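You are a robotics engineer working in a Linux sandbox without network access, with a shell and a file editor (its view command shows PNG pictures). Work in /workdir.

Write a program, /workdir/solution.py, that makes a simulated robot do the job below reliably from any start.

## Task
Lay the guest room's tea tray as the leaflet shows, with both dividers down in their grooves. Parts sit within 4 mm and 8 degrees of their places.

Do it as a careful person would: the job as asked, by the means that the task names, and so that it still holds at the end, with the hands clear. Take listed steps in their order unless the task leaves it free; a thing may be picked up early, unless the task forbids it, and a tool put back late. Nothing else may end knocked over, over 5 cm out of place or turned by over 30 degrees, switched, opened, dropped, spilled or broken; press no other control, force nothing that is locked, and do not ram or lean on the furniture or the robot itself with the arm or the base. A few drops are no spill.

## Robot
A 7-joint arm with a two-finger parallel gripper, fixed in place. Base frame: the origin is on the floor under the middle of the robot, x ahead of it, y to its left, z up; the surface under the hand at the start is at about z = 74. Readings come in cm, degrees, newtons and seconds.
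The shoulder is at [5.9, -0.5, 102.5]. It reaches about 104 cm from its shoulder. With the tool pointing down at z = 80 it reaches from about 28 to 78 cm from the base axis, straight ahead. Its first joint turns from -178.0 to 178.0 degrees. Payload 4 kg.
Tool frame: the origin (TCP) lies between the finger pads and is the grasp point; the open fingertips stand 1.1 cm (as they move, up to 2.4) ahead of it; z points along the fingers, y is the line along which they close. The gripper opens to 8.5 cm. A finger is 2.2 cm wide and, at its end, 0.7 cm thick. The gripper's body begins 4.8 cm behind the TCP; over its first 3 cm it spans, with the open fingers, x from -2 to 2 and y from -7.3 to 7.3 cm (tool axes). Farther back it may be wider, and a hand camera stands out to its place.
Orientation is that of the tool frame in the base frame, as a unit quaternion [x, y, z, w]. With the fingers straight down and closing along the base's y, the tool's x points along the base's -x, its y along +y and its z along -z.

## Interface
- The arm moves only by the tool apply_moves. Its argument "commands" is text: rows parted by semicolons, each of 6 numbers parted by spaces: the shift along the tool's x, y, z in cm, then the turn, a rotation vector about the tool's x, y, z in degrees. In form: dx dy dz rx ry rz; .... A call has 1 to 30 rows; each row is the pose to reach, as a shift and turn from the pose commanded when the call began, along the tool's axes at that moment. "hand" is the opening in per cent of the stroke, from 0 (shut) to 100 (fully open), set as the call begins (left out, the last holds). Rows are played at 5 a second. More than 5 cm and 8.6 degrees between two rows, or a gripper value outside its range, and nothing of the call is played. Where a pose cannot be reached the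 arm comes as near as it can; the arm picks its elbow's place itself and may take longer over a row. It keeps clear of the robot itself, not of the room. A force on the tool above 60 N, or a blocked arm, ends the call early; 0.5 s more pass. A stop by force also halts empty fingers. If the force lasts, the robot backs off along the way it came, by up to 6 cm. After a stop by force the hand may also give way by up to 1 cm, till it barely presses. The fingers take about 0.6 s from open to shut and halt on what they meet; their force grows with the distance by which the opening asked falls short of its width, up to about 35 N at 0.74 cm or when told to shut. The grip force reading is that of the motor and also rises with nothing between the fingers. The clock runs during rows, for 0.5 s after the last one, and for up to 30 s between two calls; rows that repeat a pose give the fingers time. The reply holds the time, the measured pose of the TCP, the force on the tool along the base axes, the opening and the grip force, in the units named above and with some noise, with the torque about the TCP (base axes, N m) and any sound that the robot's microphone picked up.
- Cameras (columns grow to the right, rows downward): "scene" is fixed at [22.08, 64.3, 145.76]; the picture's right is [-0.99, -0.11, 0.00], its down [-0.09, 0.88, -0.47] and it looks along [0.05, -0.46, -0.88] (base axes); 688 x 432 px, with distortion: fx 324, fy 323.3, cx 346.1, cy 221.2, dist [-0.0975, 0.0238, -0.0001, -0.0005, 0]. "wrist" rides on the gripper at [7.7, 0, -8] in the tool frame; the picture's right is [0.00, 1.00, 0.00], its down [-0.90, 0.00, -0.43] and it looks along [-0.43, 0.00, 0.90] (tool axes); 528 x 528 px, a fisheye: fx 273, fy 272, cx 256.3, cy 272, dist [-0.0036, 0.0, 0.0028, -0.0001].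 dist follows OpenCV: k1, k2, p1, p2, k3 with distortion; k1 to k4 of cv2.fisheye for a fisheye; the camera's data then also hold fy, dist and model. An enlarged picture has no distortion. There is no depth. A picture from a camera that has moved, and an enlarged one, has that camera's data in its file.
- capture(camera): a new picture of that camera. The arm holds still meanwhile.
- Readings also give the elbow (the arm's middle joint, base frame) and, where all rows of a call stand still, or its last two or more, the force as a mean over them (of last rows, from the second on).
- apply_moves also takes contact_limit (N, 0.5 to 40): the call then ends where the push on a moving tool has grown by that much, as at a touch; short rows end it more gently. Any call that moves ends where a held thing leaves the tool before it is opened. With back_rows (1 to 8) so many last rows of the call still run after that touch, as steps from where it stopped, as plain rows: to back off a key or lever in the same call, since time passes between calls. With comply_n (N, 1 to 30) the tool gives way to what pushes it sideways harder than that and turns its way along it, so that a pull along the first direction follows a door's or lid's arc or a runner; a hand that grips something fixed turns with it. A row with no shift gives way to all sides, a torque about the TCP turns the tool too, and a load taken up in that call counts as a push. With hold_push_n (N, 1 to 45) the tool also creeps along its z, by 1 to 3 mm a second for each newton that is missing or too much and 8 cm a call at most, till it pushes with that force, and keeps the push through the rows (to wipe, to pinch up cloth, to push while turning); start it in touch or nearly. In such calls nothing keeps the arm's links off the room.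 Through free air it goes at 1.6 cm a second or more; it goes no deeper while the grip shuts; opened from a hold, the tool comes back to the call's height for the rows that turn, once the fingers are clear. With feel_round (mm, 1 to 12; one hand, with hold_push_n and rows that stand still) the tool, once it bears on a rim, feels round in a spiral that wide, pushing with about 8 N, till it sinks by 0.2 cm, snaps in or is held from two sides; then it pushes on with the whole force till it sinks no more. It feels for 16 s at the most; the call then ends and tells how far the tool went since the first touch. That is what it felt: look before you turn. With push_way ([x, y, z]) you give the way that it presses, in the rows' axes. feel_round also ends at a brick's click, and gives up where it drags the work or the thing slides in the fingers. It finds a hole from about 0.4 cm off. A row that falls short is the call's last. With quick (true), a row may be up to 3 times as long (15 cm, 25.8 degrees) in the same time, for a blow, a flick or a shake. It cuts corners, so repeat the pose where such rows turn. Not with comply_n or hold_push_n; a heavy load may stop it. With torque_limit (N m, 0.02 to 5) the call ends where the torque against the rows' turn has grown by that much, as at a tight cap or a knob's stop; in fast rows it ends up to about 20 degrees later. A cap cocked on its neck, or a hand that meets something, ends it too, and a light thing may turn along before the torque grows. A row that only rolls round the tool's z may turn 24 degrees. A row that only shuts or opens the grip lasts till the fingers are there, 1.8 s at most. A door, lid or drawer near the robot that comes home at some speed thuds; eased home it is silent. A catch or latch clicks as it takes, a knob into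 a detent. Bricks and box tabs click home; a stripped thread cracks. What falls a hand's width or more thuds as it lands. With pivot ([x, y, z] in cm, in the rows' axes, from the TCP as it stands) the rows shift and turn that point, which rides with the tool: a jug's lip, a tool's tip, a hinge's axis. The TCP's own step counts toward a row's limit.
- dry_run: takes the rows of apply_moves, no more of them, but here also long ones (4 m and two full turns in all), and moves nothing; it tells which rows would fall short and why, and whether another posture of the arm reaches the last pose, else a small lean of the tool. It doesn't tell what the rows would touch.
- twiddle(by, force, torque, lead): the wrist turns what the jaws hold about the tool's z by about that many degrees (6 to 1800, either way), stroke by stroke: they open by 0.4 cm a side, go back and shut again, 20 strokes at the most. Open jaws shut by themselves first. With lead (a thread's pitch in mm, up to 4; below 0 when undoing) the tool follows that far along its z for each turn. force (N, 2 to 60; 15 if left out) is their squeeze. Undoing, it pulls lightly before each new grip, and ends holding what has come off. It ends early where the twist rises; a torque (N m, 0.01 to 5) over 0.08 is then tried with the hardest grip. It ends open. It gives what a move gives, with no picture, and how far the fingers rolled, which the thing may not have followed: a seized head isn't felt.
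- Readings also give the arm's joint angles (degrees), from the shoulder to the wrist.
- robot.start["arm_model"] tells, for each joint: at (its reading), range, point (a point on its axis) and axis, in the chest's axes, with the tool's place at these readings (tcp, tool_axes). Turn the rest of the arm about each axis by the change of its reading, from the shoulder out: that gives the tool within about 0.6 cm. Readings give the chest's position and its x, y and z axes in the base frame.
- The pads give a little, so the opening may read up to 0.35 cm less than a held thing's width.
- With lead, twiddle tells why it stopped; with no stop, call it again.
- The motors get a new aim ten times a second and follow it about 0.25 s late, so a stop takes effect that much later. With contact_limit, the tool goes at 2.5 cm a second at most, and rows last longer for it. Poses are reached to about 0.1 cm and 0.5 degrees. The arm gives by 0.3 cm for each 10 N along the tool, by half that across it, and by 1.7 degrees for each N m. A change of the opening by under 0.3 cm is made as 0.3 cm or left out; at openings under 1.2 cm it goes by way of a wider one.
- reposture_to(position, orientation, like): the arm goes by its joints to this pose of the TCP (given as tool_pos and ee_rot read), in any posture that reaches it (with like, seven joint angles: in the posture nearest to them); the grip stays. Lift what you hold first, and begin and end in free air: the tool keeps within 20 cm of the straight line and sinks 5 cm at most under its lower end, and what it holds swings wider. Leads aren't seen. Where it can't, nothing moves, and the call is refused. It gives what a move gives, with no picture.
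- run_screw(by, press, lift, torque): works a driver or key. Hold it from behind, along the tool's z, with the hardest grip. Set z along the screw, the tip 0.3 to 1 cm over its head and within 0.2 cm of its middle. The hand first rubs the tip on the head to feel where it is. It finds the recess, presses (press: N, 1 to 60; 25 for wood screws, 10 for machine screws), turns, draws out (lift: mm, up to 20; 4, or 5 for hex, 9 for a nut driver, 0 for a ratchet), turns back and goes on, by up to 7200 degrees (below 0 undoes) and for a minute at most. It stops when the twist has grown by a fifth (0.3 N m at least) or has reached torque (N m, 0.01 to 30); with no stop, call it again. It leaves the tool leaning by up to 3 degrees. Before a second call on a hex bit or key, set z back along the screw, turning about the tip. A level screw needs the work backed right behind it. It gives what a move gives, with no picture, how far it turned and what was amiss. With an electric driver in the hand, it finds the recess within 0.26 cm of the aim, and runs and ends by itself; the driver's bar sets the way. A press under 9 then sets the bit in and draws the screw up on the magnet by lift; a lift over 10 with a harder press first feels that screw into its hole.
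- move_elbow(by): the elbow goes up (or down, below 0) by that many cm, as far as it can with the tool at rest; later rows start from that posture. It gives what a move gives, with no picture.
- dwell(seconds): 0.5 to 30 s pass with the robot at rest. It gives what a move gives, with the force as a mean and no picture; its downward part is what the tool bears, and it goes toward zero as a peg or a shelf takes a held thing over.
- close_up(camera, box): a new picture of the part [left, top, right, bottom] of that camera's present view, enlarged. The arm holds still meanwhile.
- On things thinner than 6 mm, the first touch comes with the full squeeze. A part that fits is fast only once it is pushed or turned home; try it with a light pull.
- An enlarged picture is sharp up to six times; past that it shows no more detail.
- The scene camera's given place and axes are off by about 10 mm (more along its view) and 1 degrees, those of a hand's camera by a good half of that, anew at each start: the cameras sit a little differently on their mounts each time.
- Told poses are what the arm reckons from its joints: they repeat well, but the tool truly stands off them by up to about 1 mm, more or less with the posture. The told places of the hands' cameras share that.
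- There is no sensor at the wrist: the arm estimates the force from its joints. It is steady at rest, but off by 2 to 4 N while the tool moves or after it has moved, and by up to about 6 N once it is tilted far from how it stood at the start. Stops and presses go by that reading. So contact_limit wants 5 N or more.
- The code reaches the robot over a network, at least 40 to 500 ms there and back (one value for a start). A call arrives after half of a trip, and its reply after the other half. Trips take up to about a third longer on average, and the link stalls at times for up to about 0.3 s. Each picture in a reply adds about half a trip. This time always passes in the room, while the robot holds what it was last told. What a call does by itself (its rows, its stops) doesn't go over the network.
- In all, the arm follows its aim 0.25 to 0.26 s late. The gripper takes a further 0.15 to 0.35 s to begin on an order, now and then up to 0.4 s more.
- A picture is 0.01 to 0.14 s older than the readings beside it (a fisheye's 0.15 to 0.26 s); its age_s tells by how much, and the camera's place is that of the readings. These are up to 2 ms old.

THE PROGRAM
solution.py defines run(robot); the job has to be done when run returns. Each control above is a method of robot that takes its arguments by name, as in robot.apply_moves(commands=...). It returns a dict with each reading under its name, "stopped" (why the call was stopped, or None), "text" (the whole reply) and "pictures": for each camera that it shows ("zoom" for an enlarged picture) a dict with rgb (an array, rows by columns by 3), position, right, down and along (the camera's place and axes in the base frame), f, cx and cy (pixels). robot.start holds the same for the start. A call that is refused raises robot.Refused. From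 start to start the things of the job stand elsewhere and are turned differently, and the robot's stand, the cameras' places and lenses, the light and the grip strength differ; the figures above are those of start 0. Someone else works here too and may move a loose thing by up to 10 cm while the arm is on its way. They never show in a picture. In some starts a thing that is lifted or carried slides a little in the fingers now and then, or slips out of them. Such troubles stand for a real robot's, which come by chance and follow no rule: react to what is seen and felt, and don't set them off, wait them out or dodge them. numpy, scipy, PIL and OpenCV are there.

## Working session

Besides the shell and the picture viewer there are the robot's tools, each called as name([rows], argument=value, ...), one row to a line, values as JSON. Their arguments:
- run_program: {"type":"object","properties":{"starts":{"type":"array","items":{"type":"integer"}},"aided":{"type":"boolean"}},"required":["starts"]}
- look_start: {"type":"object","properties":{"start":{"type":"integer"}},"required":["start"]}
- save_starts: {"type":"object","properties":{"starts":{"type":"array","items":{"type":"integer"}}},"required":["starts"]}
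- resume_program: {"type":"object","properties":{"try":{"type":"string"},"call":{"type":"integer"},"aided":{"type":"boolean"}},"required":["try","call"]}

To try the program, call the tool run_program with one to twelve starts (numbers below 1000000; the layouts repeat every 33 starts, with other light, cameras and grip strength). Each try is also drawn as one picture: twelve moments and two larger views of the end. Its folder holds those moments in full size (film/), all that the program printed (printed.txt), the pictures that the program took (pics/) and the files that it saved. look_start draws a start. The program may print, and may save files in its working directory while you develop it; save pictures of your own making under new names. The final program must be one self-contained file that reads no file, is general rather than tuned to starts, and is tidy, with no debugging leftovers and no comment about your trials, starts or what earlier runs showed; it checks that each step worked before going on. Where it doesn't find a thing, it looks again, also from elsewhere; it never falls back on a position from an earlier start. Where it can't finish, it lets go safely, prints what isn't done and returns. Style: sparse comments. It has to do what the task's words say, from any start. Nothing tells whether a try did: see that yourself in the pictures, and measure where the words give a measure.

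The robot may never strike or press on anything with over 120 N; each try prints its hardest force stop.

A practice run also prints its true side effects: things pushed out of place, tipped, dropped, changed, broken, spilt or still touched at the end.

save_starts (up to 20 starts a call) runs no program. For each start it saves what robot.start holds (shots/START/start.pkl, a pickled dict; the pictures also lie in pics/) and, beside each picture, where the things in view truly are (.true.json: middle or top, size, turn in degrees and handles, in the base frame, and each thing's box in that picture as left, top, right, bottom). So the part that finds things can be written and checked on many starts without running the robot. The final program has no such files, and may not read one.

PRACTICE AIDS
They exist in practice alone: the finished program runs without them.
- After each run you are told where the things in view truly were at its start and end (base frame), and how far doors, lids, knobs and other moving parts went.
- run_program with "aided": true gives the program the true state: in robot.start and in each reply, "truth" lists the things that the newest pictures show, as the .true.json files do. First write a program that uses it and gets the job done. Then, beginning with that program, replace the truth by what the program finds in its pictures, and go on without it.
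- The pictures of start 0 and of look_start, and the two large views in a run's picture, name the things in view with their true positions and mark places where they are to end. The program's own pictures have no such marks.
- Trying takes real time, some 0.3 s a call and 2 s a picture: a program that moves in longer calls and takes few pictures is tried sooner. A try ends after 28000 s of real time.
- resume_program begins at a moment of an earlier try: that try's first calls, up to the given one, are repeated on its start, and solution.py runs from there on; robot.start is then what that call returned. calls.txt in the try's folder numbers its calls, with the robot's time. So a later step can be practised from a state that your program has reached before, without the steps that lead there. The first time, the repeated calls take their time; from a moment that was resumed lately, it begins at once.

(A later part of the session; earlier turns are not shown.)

```bash
cd /workdir && ls runs | tail -14 && cat runs/009_start0/trace.txt | cut -c1-190 | sed -n 1,140p
```

```text
008_start4
008_start6
009_start0
009_start1
009_start10
009_start12
009_start2
009_start3
009_start4
009_start5
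009_start6
009_start7
009_start8
009_start9
 17    30  search rack [-22.56 7.50 -0.01 | 0.0 -0.0 -179.6] 0.86 0.91 0.4s
 17    30  search divider [-24.36 7.51 3.09 | -0.0 0.0 -179.7] 0.91 0.73 0.1s
 17    30  search divider [-20.76 7.51 3.08 | -0.0 0.0 -179.7] 0.88 0.62 0.1s
 17    30  search tea carton [32.10 -4.20 4.39 | 0.0 0.0 68.2] 0.90 0.95 0.4s
 17    30  search coffee carton [-34.04 -1.70 4.40 | -0.0 -0.0 175.4] 0.91 0.98 0.4s
 17    30  search sugar carton [24.68 -1.10 4.39 | 0.0 0.0 101.8] 0.88 0.99 0.4s
 17    30  search milk pot [-24.91 14.77 0.41 | 4.3 -5.1 44.8] 0.88 0.86 0.4s
 17    30  search milk pot [23.13 -14.06 1.24 | -0.0 0.0 44.9] 0.80 0.87 0.5s
 17    30  search biscuit carton [32.08 -11.48 0.89 | 0.0 -0.0 139.3] 0.92 0.84 0.5s
 17    30  search biscuit carton [-34.36 6.97 0.90 | 0.0 0.0 105.1] 0.91 0.81 0.5s
 17    30  search cup [23.65 8.25 3.19 | -0.0 0.0 -29.7] 0.89 1.00 0.7s
 17    30  search cup [-21.44 -5.98 3.20 | 0.0 -0.0 175.1] 0.92 0.91 0.7s
 17    30 setup [37.61 34.71 74.91 | 0.0 -0.0 -45.0] mount [-0.28 0.26 0.11 | 0.2 -0.3 -0.0] board [-0.03 -2.51 -0.00 | -0.0 0.0 -0.1] rack [-22.56 7.50 -0.01 | 0.0 -0.0 -179.6]
 19    40  plan divider cost 8 w 5.6 gap 0.90 lean 0 0 twist 67 85 to [-2.60 5.80 4.50 | 0.0 0.0 180.0] 0.0s
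 22    48  refit divider [-20.76 7.49 3.10 | -0.0 0.0 -179.7] 0.83/66
 25    54  picked open 5.6 force 20.6 inhand [-0.03 0.00 -0.03 | -0.1 -0.0 0.3]
 27    58  inhand [-0.08 0.01 -0.08 | -0.5 0.2 0.3] 0.89 F 20.4 0.1s
 28    60  lined [-0.05 -0.04 -0.00 | -0.4 0.2 -0.4] tray [-0.02 -0.03 0.01 | 0.0 -0.0 -0.0] 0.82/307
 30    66  lowered -0.04 [0.03 -0.02 -0.04 | 0.1 -0.1 0.2] [-0.9, 0.6, -0.3]
 36    76  INSPECT left divider OK [-0.06 -0.12 -0.03 | 1.9 0.2 179.6] 0.83/140 tray [-0.01 -0.02 0.02 | 0.0 0.0 0.0] 0.94/579
 38    79  plan divider cost 8 w 5.6 gap 0.90 lean 0 0 twist 64 90 to [2.60 5.80 4.50 | 0.0 0.0 180.0] 0.0s
 41    87  refit divider [-24.35 7.48 3.09 | -0.0 -0.0 -179.7] 0.81/66
 44    94  picked open 5.6 force 19.9 inhand [-0.03 0.00 -0.03 | -0.1 0.2 -0.1]
 46    99  inhand [-0.05 -0.00 -0.09 | -0.5 0.2 -0.3] 0.89 F 19.7 0.1s
 47   100  lined [0.04 0.01 0.00 | -0.0 -0.4 -0.5] tray [-0.00 -0.03 0.00 | -0.0 -0.0 -0.0] 0.76/239
 49   106  lowered -0.06 [0.04 -0.00 -0.06 | 0.1 0.0 0.1] [0.1, 1.9, -0.7]
 55   116  INSPECT right divider OK [-0.06 -0.03 -0.04 | 0.7 0.4 179.8] 0.81/143 tray [0.00 -0.03 0.01 | 0.0 -0.0 -0.1] 0.90/578
 57   121  plan tea carton cost 16 w 3.4 gap 0.90 lean 0 0 twist -77 -8 to [-5.20 5.80 6.40 | 0.0 0.0 180.0] 0.1s
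 60   126  refit tea carton [32.03 -4.21 4.39 | 0.0 0.0 67.9] 0.89/137
 63   132  picked open 3.36 force 9.1 inhand [0.00 -0.00 -0.05 | -0.1 -0.3 0.0]
 65   138  inhand [-0.03 0.09 -0.09 | -0.7 0.4 -0.1] 0.92 F 9.8 0.1s
 66   140  lined [-0.00 -0.08 0.04 | -0.1 0.1 0.1] tray [-0.02 -0.03 0.00 | 0.0 -0.0 -0.0] 0.87/281
 68   146  lowered -0.07 [0.06 0.02 -0.07 | 0.3 -0.2 0.1] [-0.2, 0.9, 2.4]
 74   156  INSPECT tea carton OK [-0.11 -0.06 0.03 | 0.1 0.2 -179.8] 0.89/299 tray [-0.02 0.01 0.01 | 0.0 0.0 0.1] 0.88/463
 76   160  plan coffee carton cost 2 w 4.6 gap 0.90 lean 0 0 twist 47 88 to [0.00 5.80 6.40 | 0.0 0.0 180.0] 0.0s
 79   165  refit coffee carton [-34.09 -1.73 4.40 | 0.0 -0.0 175.1] 0.93/169
 82   172  picked open 4.51 force 9.4 inhand [-0.02 0.00 -0.03 | -0.3 -0.1 -0.1]
 84   179  inhand [-0.14 0.01 -0.11 | -0.5 0.4 -0.1] 0.90 F 8.7 0.1s
 85   180  lined [0.03 -0.03 -0.02 | 0.2 -0.0 0.4] tray [-0.00 -0.02 0.00 | -0.0 -0.0 -0.1] 0.90/196
 87   187  lowered -0.06 [0.05 -0.04 -0.06 | -0.2 -0.4 -0.1] [0.8, 1.9, -0.6]
 93   198  INSPECT coffee carton OK [-0.18 0.05 -0.00 | -0.3 0.2 179.8] 0.89/280 tray [0.01 -0.03 0.01 | 0.0 -0.0 -0.0] 0.88/580
 95   202  plan sugar carton cost 2 w 4.6 gap 0.90 lean 0 0 twist 38 93 to [5.20 5.80 6.40 | 0.0 0.0 180.0] 0.0s
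 98   210  refit sugar carton [24.61 -1.08 4.39 | 0.0 0.0 101.8] 0.95/168
101   216  picked open 4.56 force 10.5 inhand [-0.06 0.00 0.00 | 0.1 0.1 0.3]
103   220  inhand [-0.15 -0.00 -0.10 | -0.3 -0.4 0.1] 0.93 F 9.9 0.1s
104   222  lined [-0.02 0.02 -0.03 | -0.0 -0.1 0.2] tray [0.02 -0.02 0.00 | -0.0 -0.0 0.0] 0.81/198
106   229  lowered -0.11 [-0.06 -0.02 -0.10 | 0.1 0.2 -0.2] [0.6, 0.4, -2.4]
112   239  INSPECT sugar carton OK [0.06 0.03 0.01 | -0.3 0.5 179.6] 0.90/291 tray [0.02 -0.00 0.01 | 0.0 -0.0 -0.2] 0.85/473
114   243  plan milk pot cost 12 w 3.8 gap 0.90 lean 3 0 twist 143 90 to [-12.40 5.80 2.05 | 0.0 0.0 -15.0] 0.5s
118   254  refit milk pot [-24.96 14.31 1.25 | 0.0 0.0 45.7] 0.85/79
121   260  picked open 3.76 force 19.9 inhand [-0.01 -0.01 -0.03 | 0.1 0.3 -0.1]
123   264  inhand [-0.17 -0.10 0.24 | -0.2 1.3 -0.1] 0.85 F 20.1 0.1s
124   266  lined [-0.01 0.08 0.06 | 0.1 -0.1 0.0] tray [-0.04 -0.06 0.00 | 0.0 0.0 -0.1] 0.78/94
126   268    STOP stopped in row 6: the force on the tool changed by as much a [0.4, 1.8, 0.8] 20.3 3.76
126   270  lowered 0.24 [-0.04 -0.03 0.24 | -0.0 0.5 -0.5] [0.4, 1.8, 0.8]
132   280  INSPECT left milk pot OK [0.10 0.00 0.13 | -0.7 -1.5 -15.5] 0.88/138 tray [-0.02 -0.04 0.01 | 0.0 0.0 -0.1] 0.85/219
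134   286  plan milk pot cost 1 w 3.8 gap 0.90 lean 2 0 twist -87 -94 to [12.40 5.80 2.05 | 0.0 0.0 60.0] 0.2s
137   290  refit milk pot [23.15 -14.06 1.25 | 0.0 0.0 44.9] 0.82/83
140   296  picked open 3.81 force 20.4 inhand [0.00 -0.01 0.04 | 0.2 -0.1 0.6]
142   301  inhand [0.08 -0.15 0.31 | -1.2 -0.2 0.6] 0.89 F 20.9 0.1s
143   302  lined [0.03 -0.02 0.06 | 0.2 0.0 -0.0] tray [0.04 0.00 0.00 | -0.0 0.0 -0.5] 0.70/102
145   305    STOP stopped in row 6: the force on the tool changed by as much a [0.8, 0.9, 0.5] 20.9 3.81
145   306  lowered 0.33 [-0.00 0.02 0.33 | -0.3 -0.1 0.1] [0.8, 0.9, 0.5]
147   308  inhand [0.11 -0.14 0.28 | -1.9 -0.4 0.6] 0.88 F 20.5 0.1s
148   310  lined [0.03 -0.05 -0.03 | 0.2 -0.1 0.0] tray [0.05 0.02 0.00 | -0.0 -0.0 -0.5] 0.70/101
150   314  lowered 0.27 [0.05 0.05 0.27 | -0.3 0.4 0.0] [-1.9, -0.7, 5.1]
152   315  inhand [0.07 -0.16 0.28 | -2.7 -0.9 0.6] 0.88 F 20.3 0.1s
153   317  lined [-0.07 0.00 -0.04 | -0.1 -0.3 -0.1] tray [0.03 -0.01 0.00 | -0.0 -0.0 -0.5] 0.70/97
154   317    STOP stopped in row 6: the force on the tool changed by as much a [-0.4, -0.1, -0.7] 20.5 3.81
154   319  lowered 0.79 [0.03 -0.09 0.79 | -0.1 -0.3 0.1] [-0.4, -0.1, -0.7]
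156   320  inhand [0.07 -0.15 0.30 | -2.3 -0.8 0.6] 0.88 F 20.8 0.1s
157   322  lined [-0.05 0.03 0.03 | 0.3 -0.2 -0.0] tray [0.04 -0.00 0.00 | -0.0 -0.0 -0.5] 0.67/106
159   324    STOP stopped in row 6: the force on the tool changed by as much a [-1.0, 1.0, 1.1] 20.6 3.81
159   326  lowered 0.29 [0.01 0.04 0.29 | -0.1 0.4 -0.1] [-1.0, 1.0, 1.1]
160   328 *** right milk pot: the milk pot does not go down
162   332  inhand [0.05 -0.13 0.26 | -3.2 -0.9 0.6] 0.87 F 20.4 0.1s
163   333  lined [0.01 -0.06 -0.04 | 0.1 -0.4 0.1] tray [0.04 -0.00 0.00 | -0.0 -0.0 -0.5] 0.67/106
165   335    STOP stopped in row 7: the force on the tool changed by as much a [-0.1, 1.5, 1.7] 20.5 3.81
165   338  lowered 0.21 [-0.05 0.03 0.21 | 0.0 0.2 0.1] [-0.1, 1.5, 1.7]
169   344  plan milk pot cost 0 w 3.8 gap 0.90 lean 0 0 twist -88 -94 to [12.40 5.80 2.05 | 0.0 0.0 60.0] 0.2s
172   350  refit milk pot [23.01 -14.01 1.25 | 0.0 0.0 44.9] 0.84/80
175   358  picked open 3.81 force 16.9 inhand [0.01 -0.03 -0.00 | -0.2 -0.0 0.2]
177   362  inhand [0.09 -0.13 0.30 | -1.7 -0.5 0.2] 0.86 F 20.8 0.1s
178   364  lined [0.01 0.08 0.05 | 0.0 0.3 0.0] tray [0.02 0.01 0.00 | -0.0 -0.0 -0.5] 0.70/103
180   366    STOP stopped in row 6: the force on the tool changed by as much a [0.6, 0.9, 0.0] 21.2 3.81
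180   368  lowered 0.30 [0.01 0.04 0.31 | -0.3 -0.1 -0.0] [0.6, 0.9, 0.0]
182   370  inhand [0.10 -0.18 0.26 | -2.5 -0.7 0.2] 0.87 F 20.3 0.1s
183   372  lined [-0.02 -0.01 -0.02 | 0.1 0.1 0.0] tray [0.04 0.02 0.00 | -0.0 -0.0 -0.5] 0.72/103
185   377  lowered 0.26 [-0.01 0.04 0.26 | -0.3 -0.4 -0.0] [-1.0, 0.9, 6.3]
187   378  inhand [0.10 -0.15 0.28 | -3.2 -1.0 0.2] 0.90 F 20.3 0.1s
188   381  lined [-0.03 0.02 0.03 | -0.1 0.3 0.0] tray [0.03 0.03 0.00 | -0.0 0.0 -0.5] 0.68/98
189   381    STOP stopped in row 6: the force on the tool changed by as much a [0.4, 0.4, 0.7] 21.0 3.81
189   383  lowered 0.78 [0.05 -0.10 0.78 | 0.3 0.2 0.0] [0.4, 0.4, 0.7]
191   384  inhand [0.13 -0.14 0.32 | -3.0 -1.1 0.2] 0.88 F 20.2 0.1s
192   387  lined [0.00 0.03 0.03 | 0.0 -0.4 -0.1] tray [0.02 0.03 0.00 | -0.0 -0.0 -0.5] 0.68/105
194   389    STOP stopped in row 6: the force on the tool changed by as much a [-0.6, 0.9, 0.9] 20.8 3.81
194   391  lowered 0.34 [0.03 0.01 0.34 | 0.1 0.0 0.0] [-0.6, 0.9, 0.9]
195   394 *** right milk pot: the milk pot does not go down
197   398  inhand [0.08 -0.16 0.21 | -3.5 -1.3 0.3] 0.86 F 20.7 0.1s
198   400  lined [-0.02 -0.03 -0.02 | -0.1 0.3 -0.1] tray [0.02 0.03 0.00 | -0.0 -0.0 -0.5] 0.68/105
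200   402    STOP stopped in row 6: the force on the tool changed by as much a [-0.4, -0.5, -0.3] 20.5 3.81
200   405  lowered 0.17 [0.04 0.06 0.17 | -0.2 -0.2 -0.1] [-0.4, -0.5, -0.3]
204   412  plan milk pot cost 1 w 3.8 gap 0.90 lean 1 0 twist -87 -94 to [12.40 5.80 2.05 | 0.0 0.0 60.0] 0.2s
207   417  refit milk pot [23.01 -13.92 1.49 | -0.3 -0.5 45.0] 0.90/80
210   425  picked open 3.81 force 20.5 inhand [-0.00 0.02 -0.03 | 0.2 0.3 0.1]
212   429  inhand [0.05 0.01 0.02 | -1.1 0.5 0.1] 0.87 F 20.2 0.1s
213   431  lined [0.09 0.08 -0.02 | 0.2 0.0 0.0] tray [0.01 0.00 0.00 | -0.0 -0.0 -0.5] 0.71/98
215   434    STOP stopped in row 6: the force on the tool changed by as much a [0.7, 1.8, 0.9] 20.5 3.81
215   436  lowered 0.30 [-0.01 -0.03 0.30 | 0.2 -0.2 0.0] [0.7, 1.8, 0.9]
217   438  inhand [0.02 -0.04 0.00 | -2.1 0.2 0.1] 0.87 F 20.1 0.1s
218   440  lined [0.04 -0.00 0.04 | -0.3 0.1 0.0] tray [0.04 0.01 0.00 | -0.0 -0.0 -0.6] 0.70/103
220   445  lowered 0.28 [-0.02 0.05 0.28 | 0.1 0.0 0.0] [-2.0, -0.6, 6.5]
222   446  inhand [0.04 -0.09 -0.01 | -3.1 -0.2 0.1] 0.88 F 20.6 0.1s
223   448  lined [0.01 0.01 0.05 | -0.2 0.2 0.0] tray [0.07 0.00 0.00 | -0.0 -0.0 -0.5] 0.70/100
224   448    STOP stopped in row 7: the force on the tool changed by as much a [1.0, -0.4, 0.5] 20.0 3.81
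224   451  lowered 0.77 [0.03 -0.13 0.77 | 0.3 0.0 0.0] [1.0, -0.4, 0.5]
226   452  inhand [0.04 -0.03 -0.01 | -2.8 -0.2 0.1] 0.87 F 20.4 0.1s
227   455  lined [0.02 0.06 -0.00 | 0.2 0.1 0.0] tray [0.03 -0.01 0.00 | -0.0 -0.0 -0.5] 0.66/108
229   459  lowered 0.27 [0.03 0.02 0.27 | -0.4 0.1 0.0] [-0.3, 0.8, 5.5]
230   461 *** right milk pot: the milk pot does not go down
232   465  inhand [0.02 0.05 -0.03 | -1.7 0.3 0.1] 0.83 F 20.4 0.1s
233   467  lined [0.02 0.02 0.01 | 0.1 -0.2 -0.0] tray [0.03 -0.01 0.00 | -0.0 -0.0 -0.5] 0.66/108
235   472  lowered -0.01 [0.06 0.02 -0.01 | -0.4 0.2 -0.0] [0.1, 0.1, 3.1]
239   478  plan milk pot cost 1 w 3.8 gap 0.90 lean 1 0 twist -87 -94 to [12.40 5.80 2.05 | 0.0 0.0 60.0] 0.2s
242   484  refit milk pot [22.97 -13.81 1.25 | 0.0 0.0 44.8] 0.83/84
245   491  picked open 3.81 force 17.0 inhand [-0.01 0.02 -0.06 | 0.3 -0.0 -0.0]
247   496  inhand [0.05 -0.10 0.19 | -1.4 -0.1 -0.0] 0.87 F 20.4 0.1s
248   498  lined [0.01 -0.06 0.00 | -0.1 0.1 -0.1] tray [0.03 -0.01 0.00 | -0.0 -0.0 -0.6] 0.70/101
250   500    STOP stopped in row 6: the force on the tool changed by as much a [0.8, 0.9, 0.1] 20.3 3.81
250   503  lowered 0.27 [-0.04 0.07 0.27 | 0.1 0.1 0.3] [0.8, 0.9, 0.1]
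252   504  inhand [0.07 -0.14 0.25 | -2.3 -0.4 -0.0] 0.87 F 20.5 0.1s
253   506  lined [0.01 0.03 0.05 | -0.3 -0.3 -0.0] tray [0.03 -0.01 0.00 | -0.0 -0.0 -0.5] 0.70/101
255   509    STOP stopped in row 5: the force on the tool changed by as much a [0.7, 0.3, -0.4] 20.1 3.81
255   511  lowered 0.32 [-0.06 0.02 0.32 | -0.3 0.3 0.0] [0.7, 0.3, -0.4]
257   513  inhand [0.10 -0.15 0.21 | -3.6 -0.6 -0.0] 0.89 F 20.4 0.1s
258   515  lined [0.02 0.03 0.00 | 0.3 -0.3 0.1] tray [0.05 -0.00 0.00 | -0.0 -0.0 -0.6] 0.70/102
259   515    STOP stopped in row 6: the force on the tool changed by as much a [-0.5, 0.3, 0.0] 20.1 3.81
259   517  lowered 0.73 [0.06 -0.13 0.73 | 0.0 0.1 -0.0] [-0.5, 0.3, 0.0]
261   519  inhand [0.07 -0.15 0.23 | -2.5 -0.4 -0.0] 0.88 F 20.2 0.1s
262   521  lined [0.03 0.07 0.04 | 0.0 -0.2 0.1] tray [0.05 0.01 0.00 | -0.0 -0.0 -0.5] 0.66/107
```

```bash
cd /workdir && ls -la runs/009_start4 runs/009_start8 runs/009_start12 | head -30; for s in 1 2 10; do echo == $s; grep -v -E "search|lined|refit" runs/009_start$s/trace.txt | cut -c1-150 | sed -E 's/ tray \[.*//'; done
```

```text
runs/009_start12:
total 100
drwxr-xr-x  4 agent agent  4096 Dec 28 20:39 .
drwxr-xr-x 38 agent agent  4096 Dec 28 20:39 ..
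drwxr-xr-x  2 agent agent 12288 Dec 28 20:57 .link
drwxr-xr-x  2 agent agent  4096 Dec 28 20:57 pics
-rw-r--r--  1 agent agent     0 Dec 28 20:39 printed.txt
-rw-r--r--  1 agent agent 74137 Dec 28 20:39 solution.py

runs/009_start4:
total 100
drwxr-xr-x  4 agent agent  4096 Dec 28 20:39 .
drwxr-xr-x 38 agent agent  4096 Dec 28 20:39 ..
drwxr-xr-x  2 agent agent 12288 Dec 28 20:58 .link
drwxr-xr-x  2 agent agent  4096 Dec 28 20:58 pics
-rw-r--r--  1 agent agent     0 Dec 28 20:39 printed.txt
-rw-r--r--  1 agent agent 74137 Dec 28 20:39 solution.py

runs/009_start8:
total 100
drwxr-xr-x  4 agent agent  4096 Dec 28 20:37 .
drwxr-xr-x 38 agent agent  4096 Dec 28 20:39 ..
drwxr-xr-x  2 agent agent 12288 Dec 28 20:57 .link
drwxr-xr-x  2 agent agent  4096 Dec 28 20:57 pics
-rw-r--r--  1 agent agent     0 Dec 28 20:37 printed.txt
-rw-r--r--  1 agent agent 74137 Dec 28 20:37 solution.py
== 1
 23    49 setup [41.01 38.16 74.88 | -0.0 0.0 -45.0] mount [-0.01 -0.13 0.00 | -0.0 0.1 -0.6] board [0.01 -2.47 0.01 | 0.0 -0.0 -0.0] rack [-22.48 7.5
 25    52  plan divider cost 8 w 5.6 gap 0.90 lean 1 0 twist 69 85 to [-2.60 5.80 4.50 | 0.0 0.0 180.0] 0.0s
 31    62  picked open 5.6 force 17.1 inhand [0.00 0.00 0.02 | -0.1 -0.0 0.1]
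 33    66  inhand [-0.05 -0.04 -0.10 | -0.1 -0.1 -0.0] 0.89 F 17.6 0.1s
 36    72  lowered -0.03 [0.00 0.02 -0.03 | 0.0 -0.0 -0.1] [0.0, 0.8, 0.0]
 42    82  INSPECT left divider OK [-0.02 -0.04 -0.05 | -0.4 -0.5 -0.0] 0.84/143
 44    85  plan divider cost 8 w 5.6 gap 0.90 lean 0 0 twist 66 90 to [2.60 5.80 4.50 | 0.0 0.0 180.0] 0.0s
 50    98  picked open 5.6 force 17.2 inhand [0.03 0.00 0.03 | 0.4 -0.3 -0.1]
 52   103  inhand [0.02 -0.05 -0.06 | 0.5 -0.1 -0.2] 0.90 F 17.5 0.1s
 55   110  lowered -0.06 [0.07 -0.03 -0.06 | -0.2 -0.4 -0.0] [0.6, -0.9, -2.0]
 61   119  INSPECT right divider OK [-0.04 0.03 -0.08 | -0.1 0.2 179.7] 0.82/141
 63   124  plan tea carton cost 1 w 4.6 gap 0.90 lean 0 0 twist 56 83 to [-5.20 5.80 6.40 | 0.0 0.0 180.0] 0.0s
 69   136  picked open 4.52 force 10.6 inhand [0.06 0.00 -0.03 | 0.0 -0.2 -0.2]
 72   144  inhand [-0.07 -0.02 -0.18 | 0.4 -0.7 -0.0] 0.91 F 9.7 0.1s
 75   152  lowered -0.01 [-0.03 0.04 -0.01 | 0.0 -0.1 -0.4] [0.7, 0.5, -1.6]
 81   162  INSPECT tea carton OK [-0.00 -0.02 -0.08 | -0.1 -0.1 -0.4] 0.92/304
 83   166  plan coffee carton cost 3 w 4.6 gap 0.90 lean 0 0 twist 0 88 to [-0.00 5.80 6.40 | 0.0 0.0 180.0] 0.0s
 89   177  picked open 4.55 force 7.9 inhand [0.01 0.00 -0.03 | 0.1 -0.2 -0.2]
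 91   184  inhand [-0.09 -0.05 -0.19 | 0.1 -0.6 -0.0] 0.91 F 8.2 0.1s
 94   192  lowered -0.11 [0.02 0.02 -0.11 | 0.4 -0.6 0.2] [0.5, 1.1, -1.3]
100   201  INSPECT coffee carton OK [-0.02 -0.03 0.00 | -0.1 0.4 179.6] 0.88/286
102   206  plan sugar carton cost 1 w 4.6 gap 0.90 lean 0 0 twist -51 -87 to [5.20 5.80 6.40 | 0.0 0.0 180.0] 0.0s
108   216  picked open 4.52 force 10.7 inhand [0.08 0.00 -0.01 | 0.3 -0.3 0.0]
110   222  inhand [0.22 0.01 -0.16 | 0.2 0.3 -0.1] 0.93 F 11.1 0.1s
113   230  lowered -0.05 [-0.04 -0.06 -0.05 | -0.2 0.2 -0.0] [-0.5, 1.7, -3.1]
119   239  INSPECT sugar carton OK [0.04 0.04 -0.08 | 0.1 0.4 -0.4] 0.94/306
121   243  plan milk pot cost 10 w 3.8 gap 0.90 lean 8 7 twist -35 -78 to [-12.40 5.80 2.05 | 0.0 0.0 0.0] 0.5s
127   255  picked open 3.8 force 16.9 inhand [-0.05 -0.03 0.09 | -0.3 -0.1 0.0]
129   259  inhand [0.09 0.01 0.17 | 0.8 -0.9 -0.0] 0.81 F 18.1 0.1s
132   264  lowered 0.14 [0.05 -0.02 0.14 | 0.1 -0.3 0.3] [0.1, -2.4, 1.5]
138   274  INSPECT left milk pot OK [-0.03 -0.09 0.01 | -1.6 0.4 -0.0] 0.88/136
140   278  plan milk pot cost 0 w 3.8 gap 0.90 lean 0 0 twist 90 85 to [12.40 5.80 2.05 | 0.0 0.0 60.0] 0.2s
146   287  picked open 3.77 force 17.4 inhand [-0.01 0.03 0.01 | 0.2 -0.1 -0.1]
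148   291  inhand [-0.01 0.14 0.09 | 0.9 -0.7 -0.1] 0.79 F 17.4 0.1s
151   297  lowered 0.15 [-0.02 0.07 0.15 | 0.0 0.1 -0.0] [-0.2, -0.4, 2.2]
157   306  INSPECT right milk pot OK [0.02 -0.03 0.06 | -1.5 -0.4 -0.0] 0.89/134
159   310  plan biscuit carton cost 7 w 3.0 gap 0.90 lean 0 0 twist -62 -6 to [-2.40 -5.00 1.90 | 0.0 0.0 -90.0] 0.1s
165   319  picked open 2.96 force 4.8 inhand [0.01 0.00 -0.05 | 0.1 0.2 0.0]
167   322  inhand [0.08 0.04 -0.19 | 0.1 0.0 0.3] 0.87 F 4.2 0.1s
170   328  lowered -0.10 [-0.02 -0.05 -0.10 | 0.2 -0.1 -0.1] [0.5, 0.0, -2.7]
176   337  INSPECT left biscuit carton OK [0.10 0.08 -0.00 | -1.2 0.9 179.7] 0.87/194
178   341  plan biscuit carton cost 10 w 6.2 gap 0.90 lean 0 0 twist -87 -90 to [2.40 -5.00 1.90 | 0.0 0.0 -90.0] 0.0s
184   355  picked open 6.12 force 3.6 inhand [0.00 0.06 -0.08 | -0.3 -0.1 0.0]
186   360  inhand [-0.00 -0.03 -0.23 | -1.0 0.2 -0.1] 0.87 F 3.8 0.1s
189   365  lowered -0.05 [0.02 -0.01 -0.05 | 0.3 0.1 0.0] [-0.2, 0.3, -2.0]
195   374  INSPECT right biscuit carton OK [-0.04 -0.05 -0.05 | 0.2 0.4 179.9] 0.92/193
197   381  plan cup cost 7 w 5.7 gap 0.90 lean 0 0 twist 46 -104 to [-9.80 -4.80 4.30 | 0.0 0.0 180.0] 0.1s
203   396  picked open 5.6 force 17.1 inhand [0.05 0.00 0.00 | 0.0 0.2 -0.2]
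205   402  inhand [0.06 0.04 -0.03 | -0.1 -0.2 -0.2] 0.70 F 17.7 0.4s
208   409  lowered -0.01 [0.07 0.03 -0.01 | 0.2 0.0 -0.3] [-0.6, -0.1, -2.4]
214   420  INSPECT left cup OK [0.10 -0.01 -0.01 | 0.4 -0.1 -0.2] 0.81/387
216   424  plan cup cost 1 w 5.7 gap 0.90 lean 0 0 twist 80 99 to [9.80 -4.80 4.30 | 0.0 0.0 0.0] 0.0s
219   429 *** right cup: the cup is no longer there
224   438  plan cup cost 1 w 5.7 gap 0.90 lean 0 0 twist 66 99 to [9.80 -4.80 4.30 | 0.0 0.0 0.0] 0.0s
230   449  picked open 5.6 force 17.1 inhand [0.01 0.00 -0.00 | -0.2 -0.0 0.2]
232   452  inhand [0.04 0.03 -0.01 | -0.6 -0.8 -0.0] 0.71 F 16.6 0.5s
235   459  lowered 0.03 [-0.10 0.06 0.03 | 0.2 0.1 -0.1] [0.1, -0.3, 0.0]
241   470  INSPECT right cup OK [-0.08 0.08 0.01 | -0.0 -0.2 0.2] 0.88/393
247   483 review
247   483 *** The tray is laid.
== 2
 17    32 setup [41.07 31.09 74.90 | -0.0 -0.0 -45.0] mount [0.21 0.15 0.01 | -0.2 0.1 -0.0] board [0.03 -2.50 -0.00 | 0.0 -0.0 0.0] rack [-22.49 7.49
 19    42  plan divider cost 8 w 5.6 gap 0.90 lean 0 0 twist 72 90 to [-2.60 5.80 4.50 | 0.0 0.0 180.0] 0.0s
 25    58  picked open 5.61 force 17.2 inhand [0.05 0.00 -0.06 | -0.2 0.2 -0.4]
 27    62  inhand [0.05 -0.01 -0.10 | -0.2 0.4 0.1] 0.88 F 17.6 0.1s
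 30    70  lowered -0.05 [0.00 -0.01 -0.05 | -0.4 -0.1 -0.0] [-0.2, -0.4, 1.8]
 36    80  INSPECT left divider OK [0.02 0.01 -0.05 | 1.4 0.3 179.3] 0.84/143
 38    84  plan divider cost 8 w 5.6 gap 0.90 lean 0 0 twist 68 96 to [2.60 5.80 4.50 | 0.0 0.0 180.0] 0.0s
 44   100  picked open 5.61 force 17.1 inhand [-0.01 0.00 -0.05 | -0.2 -0.1 0.1]
 46   105  inhand [-0.06 -0.03 -0.04 | -0.0 0.3 0.1] 0.89 F 17.3 0.1s
 49   113  lowered -0.01 [0.02 -0.00 -0.01 | 0.2 -0.2 0.0] [1.0, -0.6, 4.4]
 55   124  INSPECT right divider OK [-0.03 -0.06 -0.01 | 0.4 0.6 180.0] 0.82/145
 57   129  plan tea carton cost 3 w 4.6 gap 0.90 lean 0 0 twist -23 -93 to [-5.20 5.80 6.40 | 0.0 0.0 180.0] 0.0s
 63   142  picked open 4.56 force 9.1 inhand [0.00 0.00 -0.04 | 0.4 -0.2 0.1]
 65   148  inhand [0.07 -0.00 -0.16 | 0.4 0.4 0.1] 0.91 F 9.0 0.1s
 68   157  lowered -0.06 [0.03 0.03 -0.06 | -0.3 0.2 0.0] [-0.4, 1.6, 0.1]
 74   168  INSPECT tea carton OK [0.02 -0.04 -0.08 | -0.1 -0.0 179.8] 0.90/298
 76   173  plan coffee carton cost 1 w 4.6 gap 0.90 lean 0 0 twist -50 -87 to [0.00 5.80 6.40 | 0.0 0.0 0.0] 0.0s
 82   188  picked open 4.56 force 10.4 inhand [0.03 0.00 -0.05 | -0.2 0.0 -0.2]
 84   195  inhand [-0.09 0.03 -0.19 | -0.2 -0.5 -0.5] 0.92 F 10.2 0.1s
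 87   204  lowered -0.06 [-0.00 -0.04 -0.06 | 0.0 -0.1 -0.2] [1.5, 0.0, 1.0]
 93   215  INSPECT coffee carton OK [0.00 -0.11 -0.00 | 0.1 0.1 0.3] 0.88/297
 95   219  plan sugar carton cost 0 w 4.6 gap 0.90 lean 0 0 twist -69 -81 to [5.20 5.80 6.40 | 0.0 0.0 180.0] 0.0s
101   234  picked open 4.56 force 10.8 inhand [0.14 0.00 -0.13 | -0.3 -0.2 0.0]
103   239  inhand [-0.19 0.03 -2.19 | 0.9 3.8 -1.7] 0.92 F 14.1 0.1s
105   241  inhand [-0.21 0.07 -2.24 | 0.8 3.8 -1.7] 0.90 F 14.2 0.1s
108   250  lowered -0.05 [0.00 -0.02 -0.05 | 0.1 -0.0 0.2] [0.2, -0.1, -0.2]
114   261  INSPECT sugar carton OK [-0.01 0.05 -0.02 | -0.1 -0.3 -177.4] 0.94/307
116   266  plan milk pot cost 1 w 3.8 gap 0.90 lean 2 0 twist -82 -85 to [-12.40 5.80 2.05 | 0.0 0.0 15.0] 0.3s
122   282  picked open 3.81 force 17.8 inhand [0.06 -0.00 -0.01 | 0.1 -0.1 0.1]
124   286  inhand [0.16 0.02 0.05 | 0.2 0.3 0.1] 0.85 F 17.8 0.1s
127   292  lowered 0.25 [0.02 0.00 0.25 | 0.3 0.1 0.0] [0.0, 0.7, 6.5]
129   294  inhand [0.17 -0.01 0.03 | 0.4 -0.9 0.1] 0.85 F 17.8 0.1s
132   300  lowered 0.22 [0.01 0.01 0.22 | 0.3 0.0 -0.0] [1.9, -1.1, 6.1]
138   312  INSPECT left milk pot OK [-0.17 -0.07 0.12 | -1.1 1.1 15.1] 0.90/134
140   317  plan milk pot cost 1 w 3.8 gap 0.90 lean 2 0 twist -66 -59 to [12.40 5.80 2.05 | 0.0 0.0 75.0] 0.2s
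146   332  picked open 3.81 force 17.8 inhand [0.02 -0.03 -0.07 | -0.0 -0.3 -0.1]
148   336  inhand [0.10 -0.13 0.17 | -1.1 -0.6 -0.1] 0.85 F 17.9 0.1s
151   340    STOP stopped in row 7: the force on the tool changed by as much a [-0.6, 0.2, 1.6] 17.7 3.81
151   342  lowered 0.22 [0.05 -0.00 0.22 | -0.1 0.0 0.0] [-0.6, 0.2, 1.6]
157   354  INSPECT right milk pot OK [-0.17 -0.02 0.07 | -1.7 0.3 0.0] 0.87/138
159   358  plan biscuit carton cost 15 w 3.0 gap 0.90 lean 12 0 twist 45 1 to [-2.40 -5.00 1.90 | 0.0 0.0 -90.0] 0.1s
165   374  picked open 2.92 force 13.9 inhand [0.00 0.00 0.02 | -0.0 0.2 0.1]
167   380  inhand [0.05 -0.01 -0.47 | -0.2 -0.1 0.2] 0.87 F 7.7 0.1s
169   382  inhand [0.04 0.04 -0.51 | -0.0 0.3 0.2] 0.86 F 7.6 0.1s
172   390  lowered -0.06 [0.01 -0.01 -0.06 | 0.0 0.1 -0.0] [1.0, -0.6, -0.1]
178   402  INSPECT left biscuit carton OK [0.08 0.03 -0.07 | 0.4 0.2 -179.7] 0.93/192
180   406  plan biscuit carton cost 12 w 6.2 gap 0.90 lean 0 0 twist -33 -83 to [2.40 -5.00 1.90 | 0.0 0.0 90.0] 0.1s
186   419    STOP stopped in row 1: the held thing left the tool; the commande [2.0, -0.2, 2.6] 0.1 6.97
187   424  picked open 5.81 force 5.1 inhand [0.00 0.05 -0.04 | -0.0 -0.0 -0.2]
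189   429  inhand [0.20 0.17 -0.19 | 0.2 -0.3 -0.2] 0.83 F 4.5 0.1s
192   437  lowered -0.05 [-0.01 0.02 -0.05 | -0.1 -0.3 -0.2] [-0.4, 1.3, 1.7]
198   449  INSPECT right biscuit carton BAD [-0.10 -0.03 0.04 | -0.2 -5.2 0.1] 0.77/197
200   454  plan biscuit carton cost 33 w 6.2 gap 0.90 lean 5 0 twist 98 97 to [2.40 -5.00 1.90 | 0.0 0.0 90.0] 0.1s
207   469  picked open 5.75 force 7.4 inhand [0.00 -0.02 -0.03 | -0.0 -0.0 -0.1]
209   472  inhand [0.05 -0.15 -0.25 | -1.4 -0.6 1.0] 0.75 F 7.6 0.3s
212   479  lowered -0.06 [-0.02 -0.02 -0.06 | -0.2 0.2 -0.1] [1.3, 0.4, 1.7]
218   492  INSPECT right biscuit carton OK [0.10 0.06 -0.03 | 1.1 -0.3 -1.2] 0.86/189
220   496  plan cup cost 6 w 5.7 gap 0.90 lean 0 0 twist -78 81 to [-9.80 -4.80 4.30 | 0.0 0.0 180.0] 0.1s
226   510  picked open 5.61 force 18.1 inhand [-0.05 0.00 -0.04 | 0.1 0.2 0.2]
228   516  inhand [-0.31 0.00 -0.15 | -0.1 4.4 -0.5] 0.71 F 17.3 0.5s
230   519  inhand [-0.27 0.01 -0.11 | 0.2 4.5 -0.3] 0.68 F 17.8 0.4s
233   527  lowered 0.03 [-0.02 -0.01 0.03 | 0.1 -0.3 0.3] [-0.5, -1.1, 4.4]
239   539  INSPECT left cup OK [-0.02 -0.05 0.04 | 0.2 0.0 0.8] 0.87/383
241   545  plan cup cost 1 w 5.7 gap 0.90 lean 0 0 twist -58 -73 to [9.80 -4.80 4.30 | 0.0 0.0 0.0] 0.0s
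247   558  picked open 5.61 force 17.6 inhand [0.01 0.00 -0.01 | 0.1 0.0 0.1]
249   563  inhand [0.03 0.01 -0.05 | -0.1 0.2 0.1] 0.70 F 17.5 0.4s
252   571  lowered -0.04 [-0.01 0.07 -0.04 | 0.5 0.2 0.1] [0.0, -1.3, 1.5]
258   583  INSPECT right cup OK [-0.03 0.11 -0.02 | -0.2 -0.6 -0.1] 0.83/399
264   597 review
264   597 *** The tray is laid.
== 10
 17    26 setup [58.69 34.66 74.90 | -0.0 -0.0 -45.0] mount [-0.07 0.08 0.21 | -0.5 -0.1 -0.5] board [0.02 -2.51 -0.00 | 0.0 -0.0 -0.0] rack [-22.47 7
 19    36  plan divider cost 49 w 5.6 gap 0.45 lean 0 0 twist -97 -81 to [-2.60 5.80 4.50 | 0.0 0.0 180.0] 0.1s
 25    48  picked open 5.6 force 4.4 inhand [-0.01 0.00 0.02 | -0.0 0.1 -0.3]
 27    52  inhand [0.09 0.02 -0.09 | -0.2 -0.4 -0.4] 0.91 F 5.1 0.1s
 30    58  lowered -0.05 [-0.10 0.00 -0.05 | -0.1 0.4 0.1] [-0.1, -0.3, -0.7]
 36    67  INSPECT left divider OK [-0.02 -0.01 -0.07 | -0.0 0.3 0.2] 0.88/127
 38    71  plan divider cost 25 w 5.6 gap 0.45 lean 0 0 twist -100 -77 to [2.60 5.80 4.50 | 0.0 0.0 180.0] 0.0s
 44    88  picked open 5.6 force 4.2 inhand [0.04 0.00 0.08 | -0.0 -0.0 0.3]
 46    93  inhand [0.17 0.04 -0.01 | -0.2 -0.3 0.4] 0.89 F 4.5 0.1s
 49    99  lowered -0.03 [-0.03 -0.02 -0.03 | 0.0 0.1 -0.1] [-1.2, 1.0, -1.0]
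 55   107  INSPECT right divider OK [0.01 -0.01 0.03 | -0.2 0.5 0.0] 0.87/127
 57   110  plan tea carton cost 24 w 3.4 gap 0.90 lean 7 7 twist 9 7 to [-5.20 5.80 6.40 | 0.0 0.0 180.0] 0.1s
 63   121  picked open 3.36 force 6.0 inhand [0.00 -0.03 -0.05 | -0.3 0.0 0.1]
 65   127  inhand [-0.02 0.02 -0.17 | -0.6 -0.5 0.1] 0.90 F 5.4 0.1s
 68   134  lowered -0.01 [-0.07 -0.09 -0.01 | 0.3 0.1 0.1] [-1.0, 0.9, -0.8]
 74   143  INSPECT tea carton OK [0.05 0.03 -0.09 | -0.1 -0.2 -179.9] 0.88/249
 76   146  plan coffee carton cost 0 w 4.6 gap 0.90 lean 0 0 twist -84 -79 to [0.00 5.80 6.40 | 0.0 0.0 180.0] 0.0s
 82   155  picked open 4.54 force 5.6 inhand [-0.03 0.00 0.01 | 0.1 -0.1 -0.0]
 84   160  inhand [0.04 0.05 -0.16 | 0.3 0.5 -0.1] 0.92 F 5.5 0.1s
 87   167  lowered -0.04 [0.01 -0.03 -0.04 | -0.3 0.3 0.3] [-0.2, 0.4, -0.4]
 93   176  INSPECT coffee carton OK [0.10 -0.04 -0.06 | 0.3 -0.3 179.9] 0.86/240
 95   179  plan sugar carton cost 10 w 4.6 gap 0.90 lean 7 8 twist -56 -78 to [5.20 5.80 6.40 | 0.0 0.0 180.0] 0.1s
101   191  picked open 4.54 force 5.7 inhand [-0.02 0.00 0.05 | 0.2 0.3 -0.0]
103   194  inhand [0.01 0.04 -0.15 | 0.4 0.6 0.0] 0.93 F 5.4 0.1s
106   202  lowered -0.08 [-0.01 0.01 -0.08 | 0.1 -0.0 0.0] [-0.6, 1.4, -2.0]
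112   210  INSPECT sugar carton OK [0.04 -0.03 -0.04 | 0.2 0.8 -0.0] 0.94/263
114   214  plan milk pot cost 2 w 3.8 gap 0.90 lean 3 0 twist 79 75 to [-12.40 5.80 2.05 | 0.0 0.0 45.0] 0.3s
120   227  picked open 3.81 force 4.4 inhand [-0.01 0.02 0.02 | -0.1 0.0 -0.2]
122   231  inhand [-0.05 0.10 0.04 | 1.2 -0.7 -0.3] 0.88 F 4.8 0.1s
125   236  lowered 0.23 [0.01 0.03 0.23 | 0.0 0.0 -0.0] [-2.0, 0.2, 2.4]
131   245  INSPECT left milk pot OK [0.16 -0.04 0.13 | -1.8 -0.5 44.7] 0.86/137
133   249  plan milk pot cost 10 w 3.8 gap 0.90 lean 9 7 twist -95 -96 to [12.40 5.80 2.05 | 0.0 0.0 60.0] 0.9s
139   259  picked open 3.81 force 3.9 inhand [0.00 0.06 0.01 | 0.2 0.3 0.2]
141   262  inhand [-0.04 -0.10 0.21 | -0.9 0.2 0.2] 0.89 F 3.5 0.1s
144   267  lowered 0.18 [0.01 -0.01 0.18 | -0.0 0.4 -0.0] [-1.7, 0.8, 1.4]
150   276  INSPECT right milk pot OK [-0.11 0.04 0.11 | 0.1 1.7 -0.0] 0.90/129
152   281  plan biscuit carton cost 4 w 3.0 gap 0.90 lean 0 0 twist -19 10 to [-2.40 -5.00 1.90 | 0.0 0.0 -90.0] 0.0s
159   293  picked open 2.91 force 10.3 inhand [-0.04 0.00 0.02 | -0.2 -0.1 0.1]
161   299  inhand [-0.01 -0.01 -0.06 | -0.4 0.1 0.0] 0.79 F 10.6 0.1s
164   303  lowered -0.03 [0.01 0.07 -0.03 | -0.0 -0.0 -0.1] [-0.9, 0.2, -2.3]
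170   312  INSPECT left biscuit carton OK [0.01 -0.15 -0.05 | 0.5 0.6 179.9] 0.90/193
172   315  plan biscuit carton cost 12 w 6.2 gap 0.90 lean 0 0 twist -101 -75 to [2.40 -5.00 1.90 | 0.0 0.0 90.0] 0.1s
179   326  picked open 6.05 force 8.3 inhand [0.00 -0.03 0.00 | -0.3 0.1 0.1]
181   330  inhand [-0.01 0.10 -0.22 | 0.5 -0.5 -0.4] 0.92 F 9.3 0.1s
183   331  inhand [-0.01 0.11 -0.18 | 0.4 -0.5 -0.4] 0.92 F 9.5 0.1s
186   336  lowered -0.03 [0.07 -0.04 -0.03 | 0.2 -0.2 -0.0] [-0.2, 1.3, -0.8]
192   349  INSPECT right biscuit carton OK [0.06 -0.10 -0.01 | -0.2 -0.6 -0.3] 0.90/193
194   353  plan cup cost 7 w 5.7 gap 0.90 lean 0 0 twist -73 93 to [-9.80 -4.80 4.30 | 0.0 0.0 180.0] 0.0s
201   373  picked open 5.6 force 18.8 inhand [0.02 0.00 -0.03 | 0.2 -0.1 0.4]
203   379  inhand [0.05 -0.01 0.04 | -0.1 -0.3 0.4] 0.73 F 19.2 0.4s
206   386  lowered 0.06 [0.01 -0.04 0.06 | 0.0 -0.2 0.6] [0.0, 1.0, -1.0]
212   396  INSPECT left cup OK [-0.05 -0.01 0.03 | 0.3 -0.0 0.4] 0.85/401
214   401  plan cup cost 58 w 5.7 gap 0.90 lean 30 30 twist 36 96 to [9.80 -4.80 4.30 | 0.0 0.0 0.0] 0.1s
220   419  picked open 5.7 force 3.6 inhand [0.01 -0.00 -0.02 | -0.1 0.1 -0.1]
222   423  inhand [-0.14 0.14 0.02 | 2.1 2.7 -1.5] 0.67 F 4.2 0.4s
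224   425  inhand [-0.11 0.13 0.02 | 3.0 2.7 -1.5] 0.61 F 3.7 0.4s
227   431  lowered 0.15 [0.00 -0.02 0.15 | -0.2 0.2 -0.1] [0.8, 0.4, 3.1]
233   443  INSPECT right cup BAD [0.26 -0.30 0.05 | 0.1 -0.3 0.3] 0.89/375
235   447  plan cup cost 0 w 5.7 gap 0.90 lean 0 0 twist -67 -68 to [9.80 -4.80 4.30 | 0.0 0.0 0.0] 0.0s
242   463  picked open 5.6 force 19.4 inhand [0.00 0.00 -0.01 | 0.3 0.1 -0.1]
244   465  inhand [-0.04 -0.06 0.19 | 0.4 1.7 -0.2] 0.67 F 18.7 0.4s
247   469    STOP stopped in row 6: the force on the tool changed by as much a [-1.4, 0.3, -0.3] 19.1 5.6
247   471  lowered 0.30 [0.00 0.05 0.30 | -0.3 0.3 0.0] [-1.4, 0.3, -0.3]
249   472  inhand [0.04 -0.02 -0.04 | 0.2 -0.1 -0.1] 0.71 F 19.4 0.4s
252   478  lowered 0.01 [0.01 -0.01 0.01 | -0.2 -0.0 0.0] [-1.5, -0.1, 0.2]
258   488  INSPECT right cup OK [-0.06 0.02 0.06 | -0.1 -0.3 -0.1] 0.86/410
264   499 review
264   499 *** The tray is laid.
```

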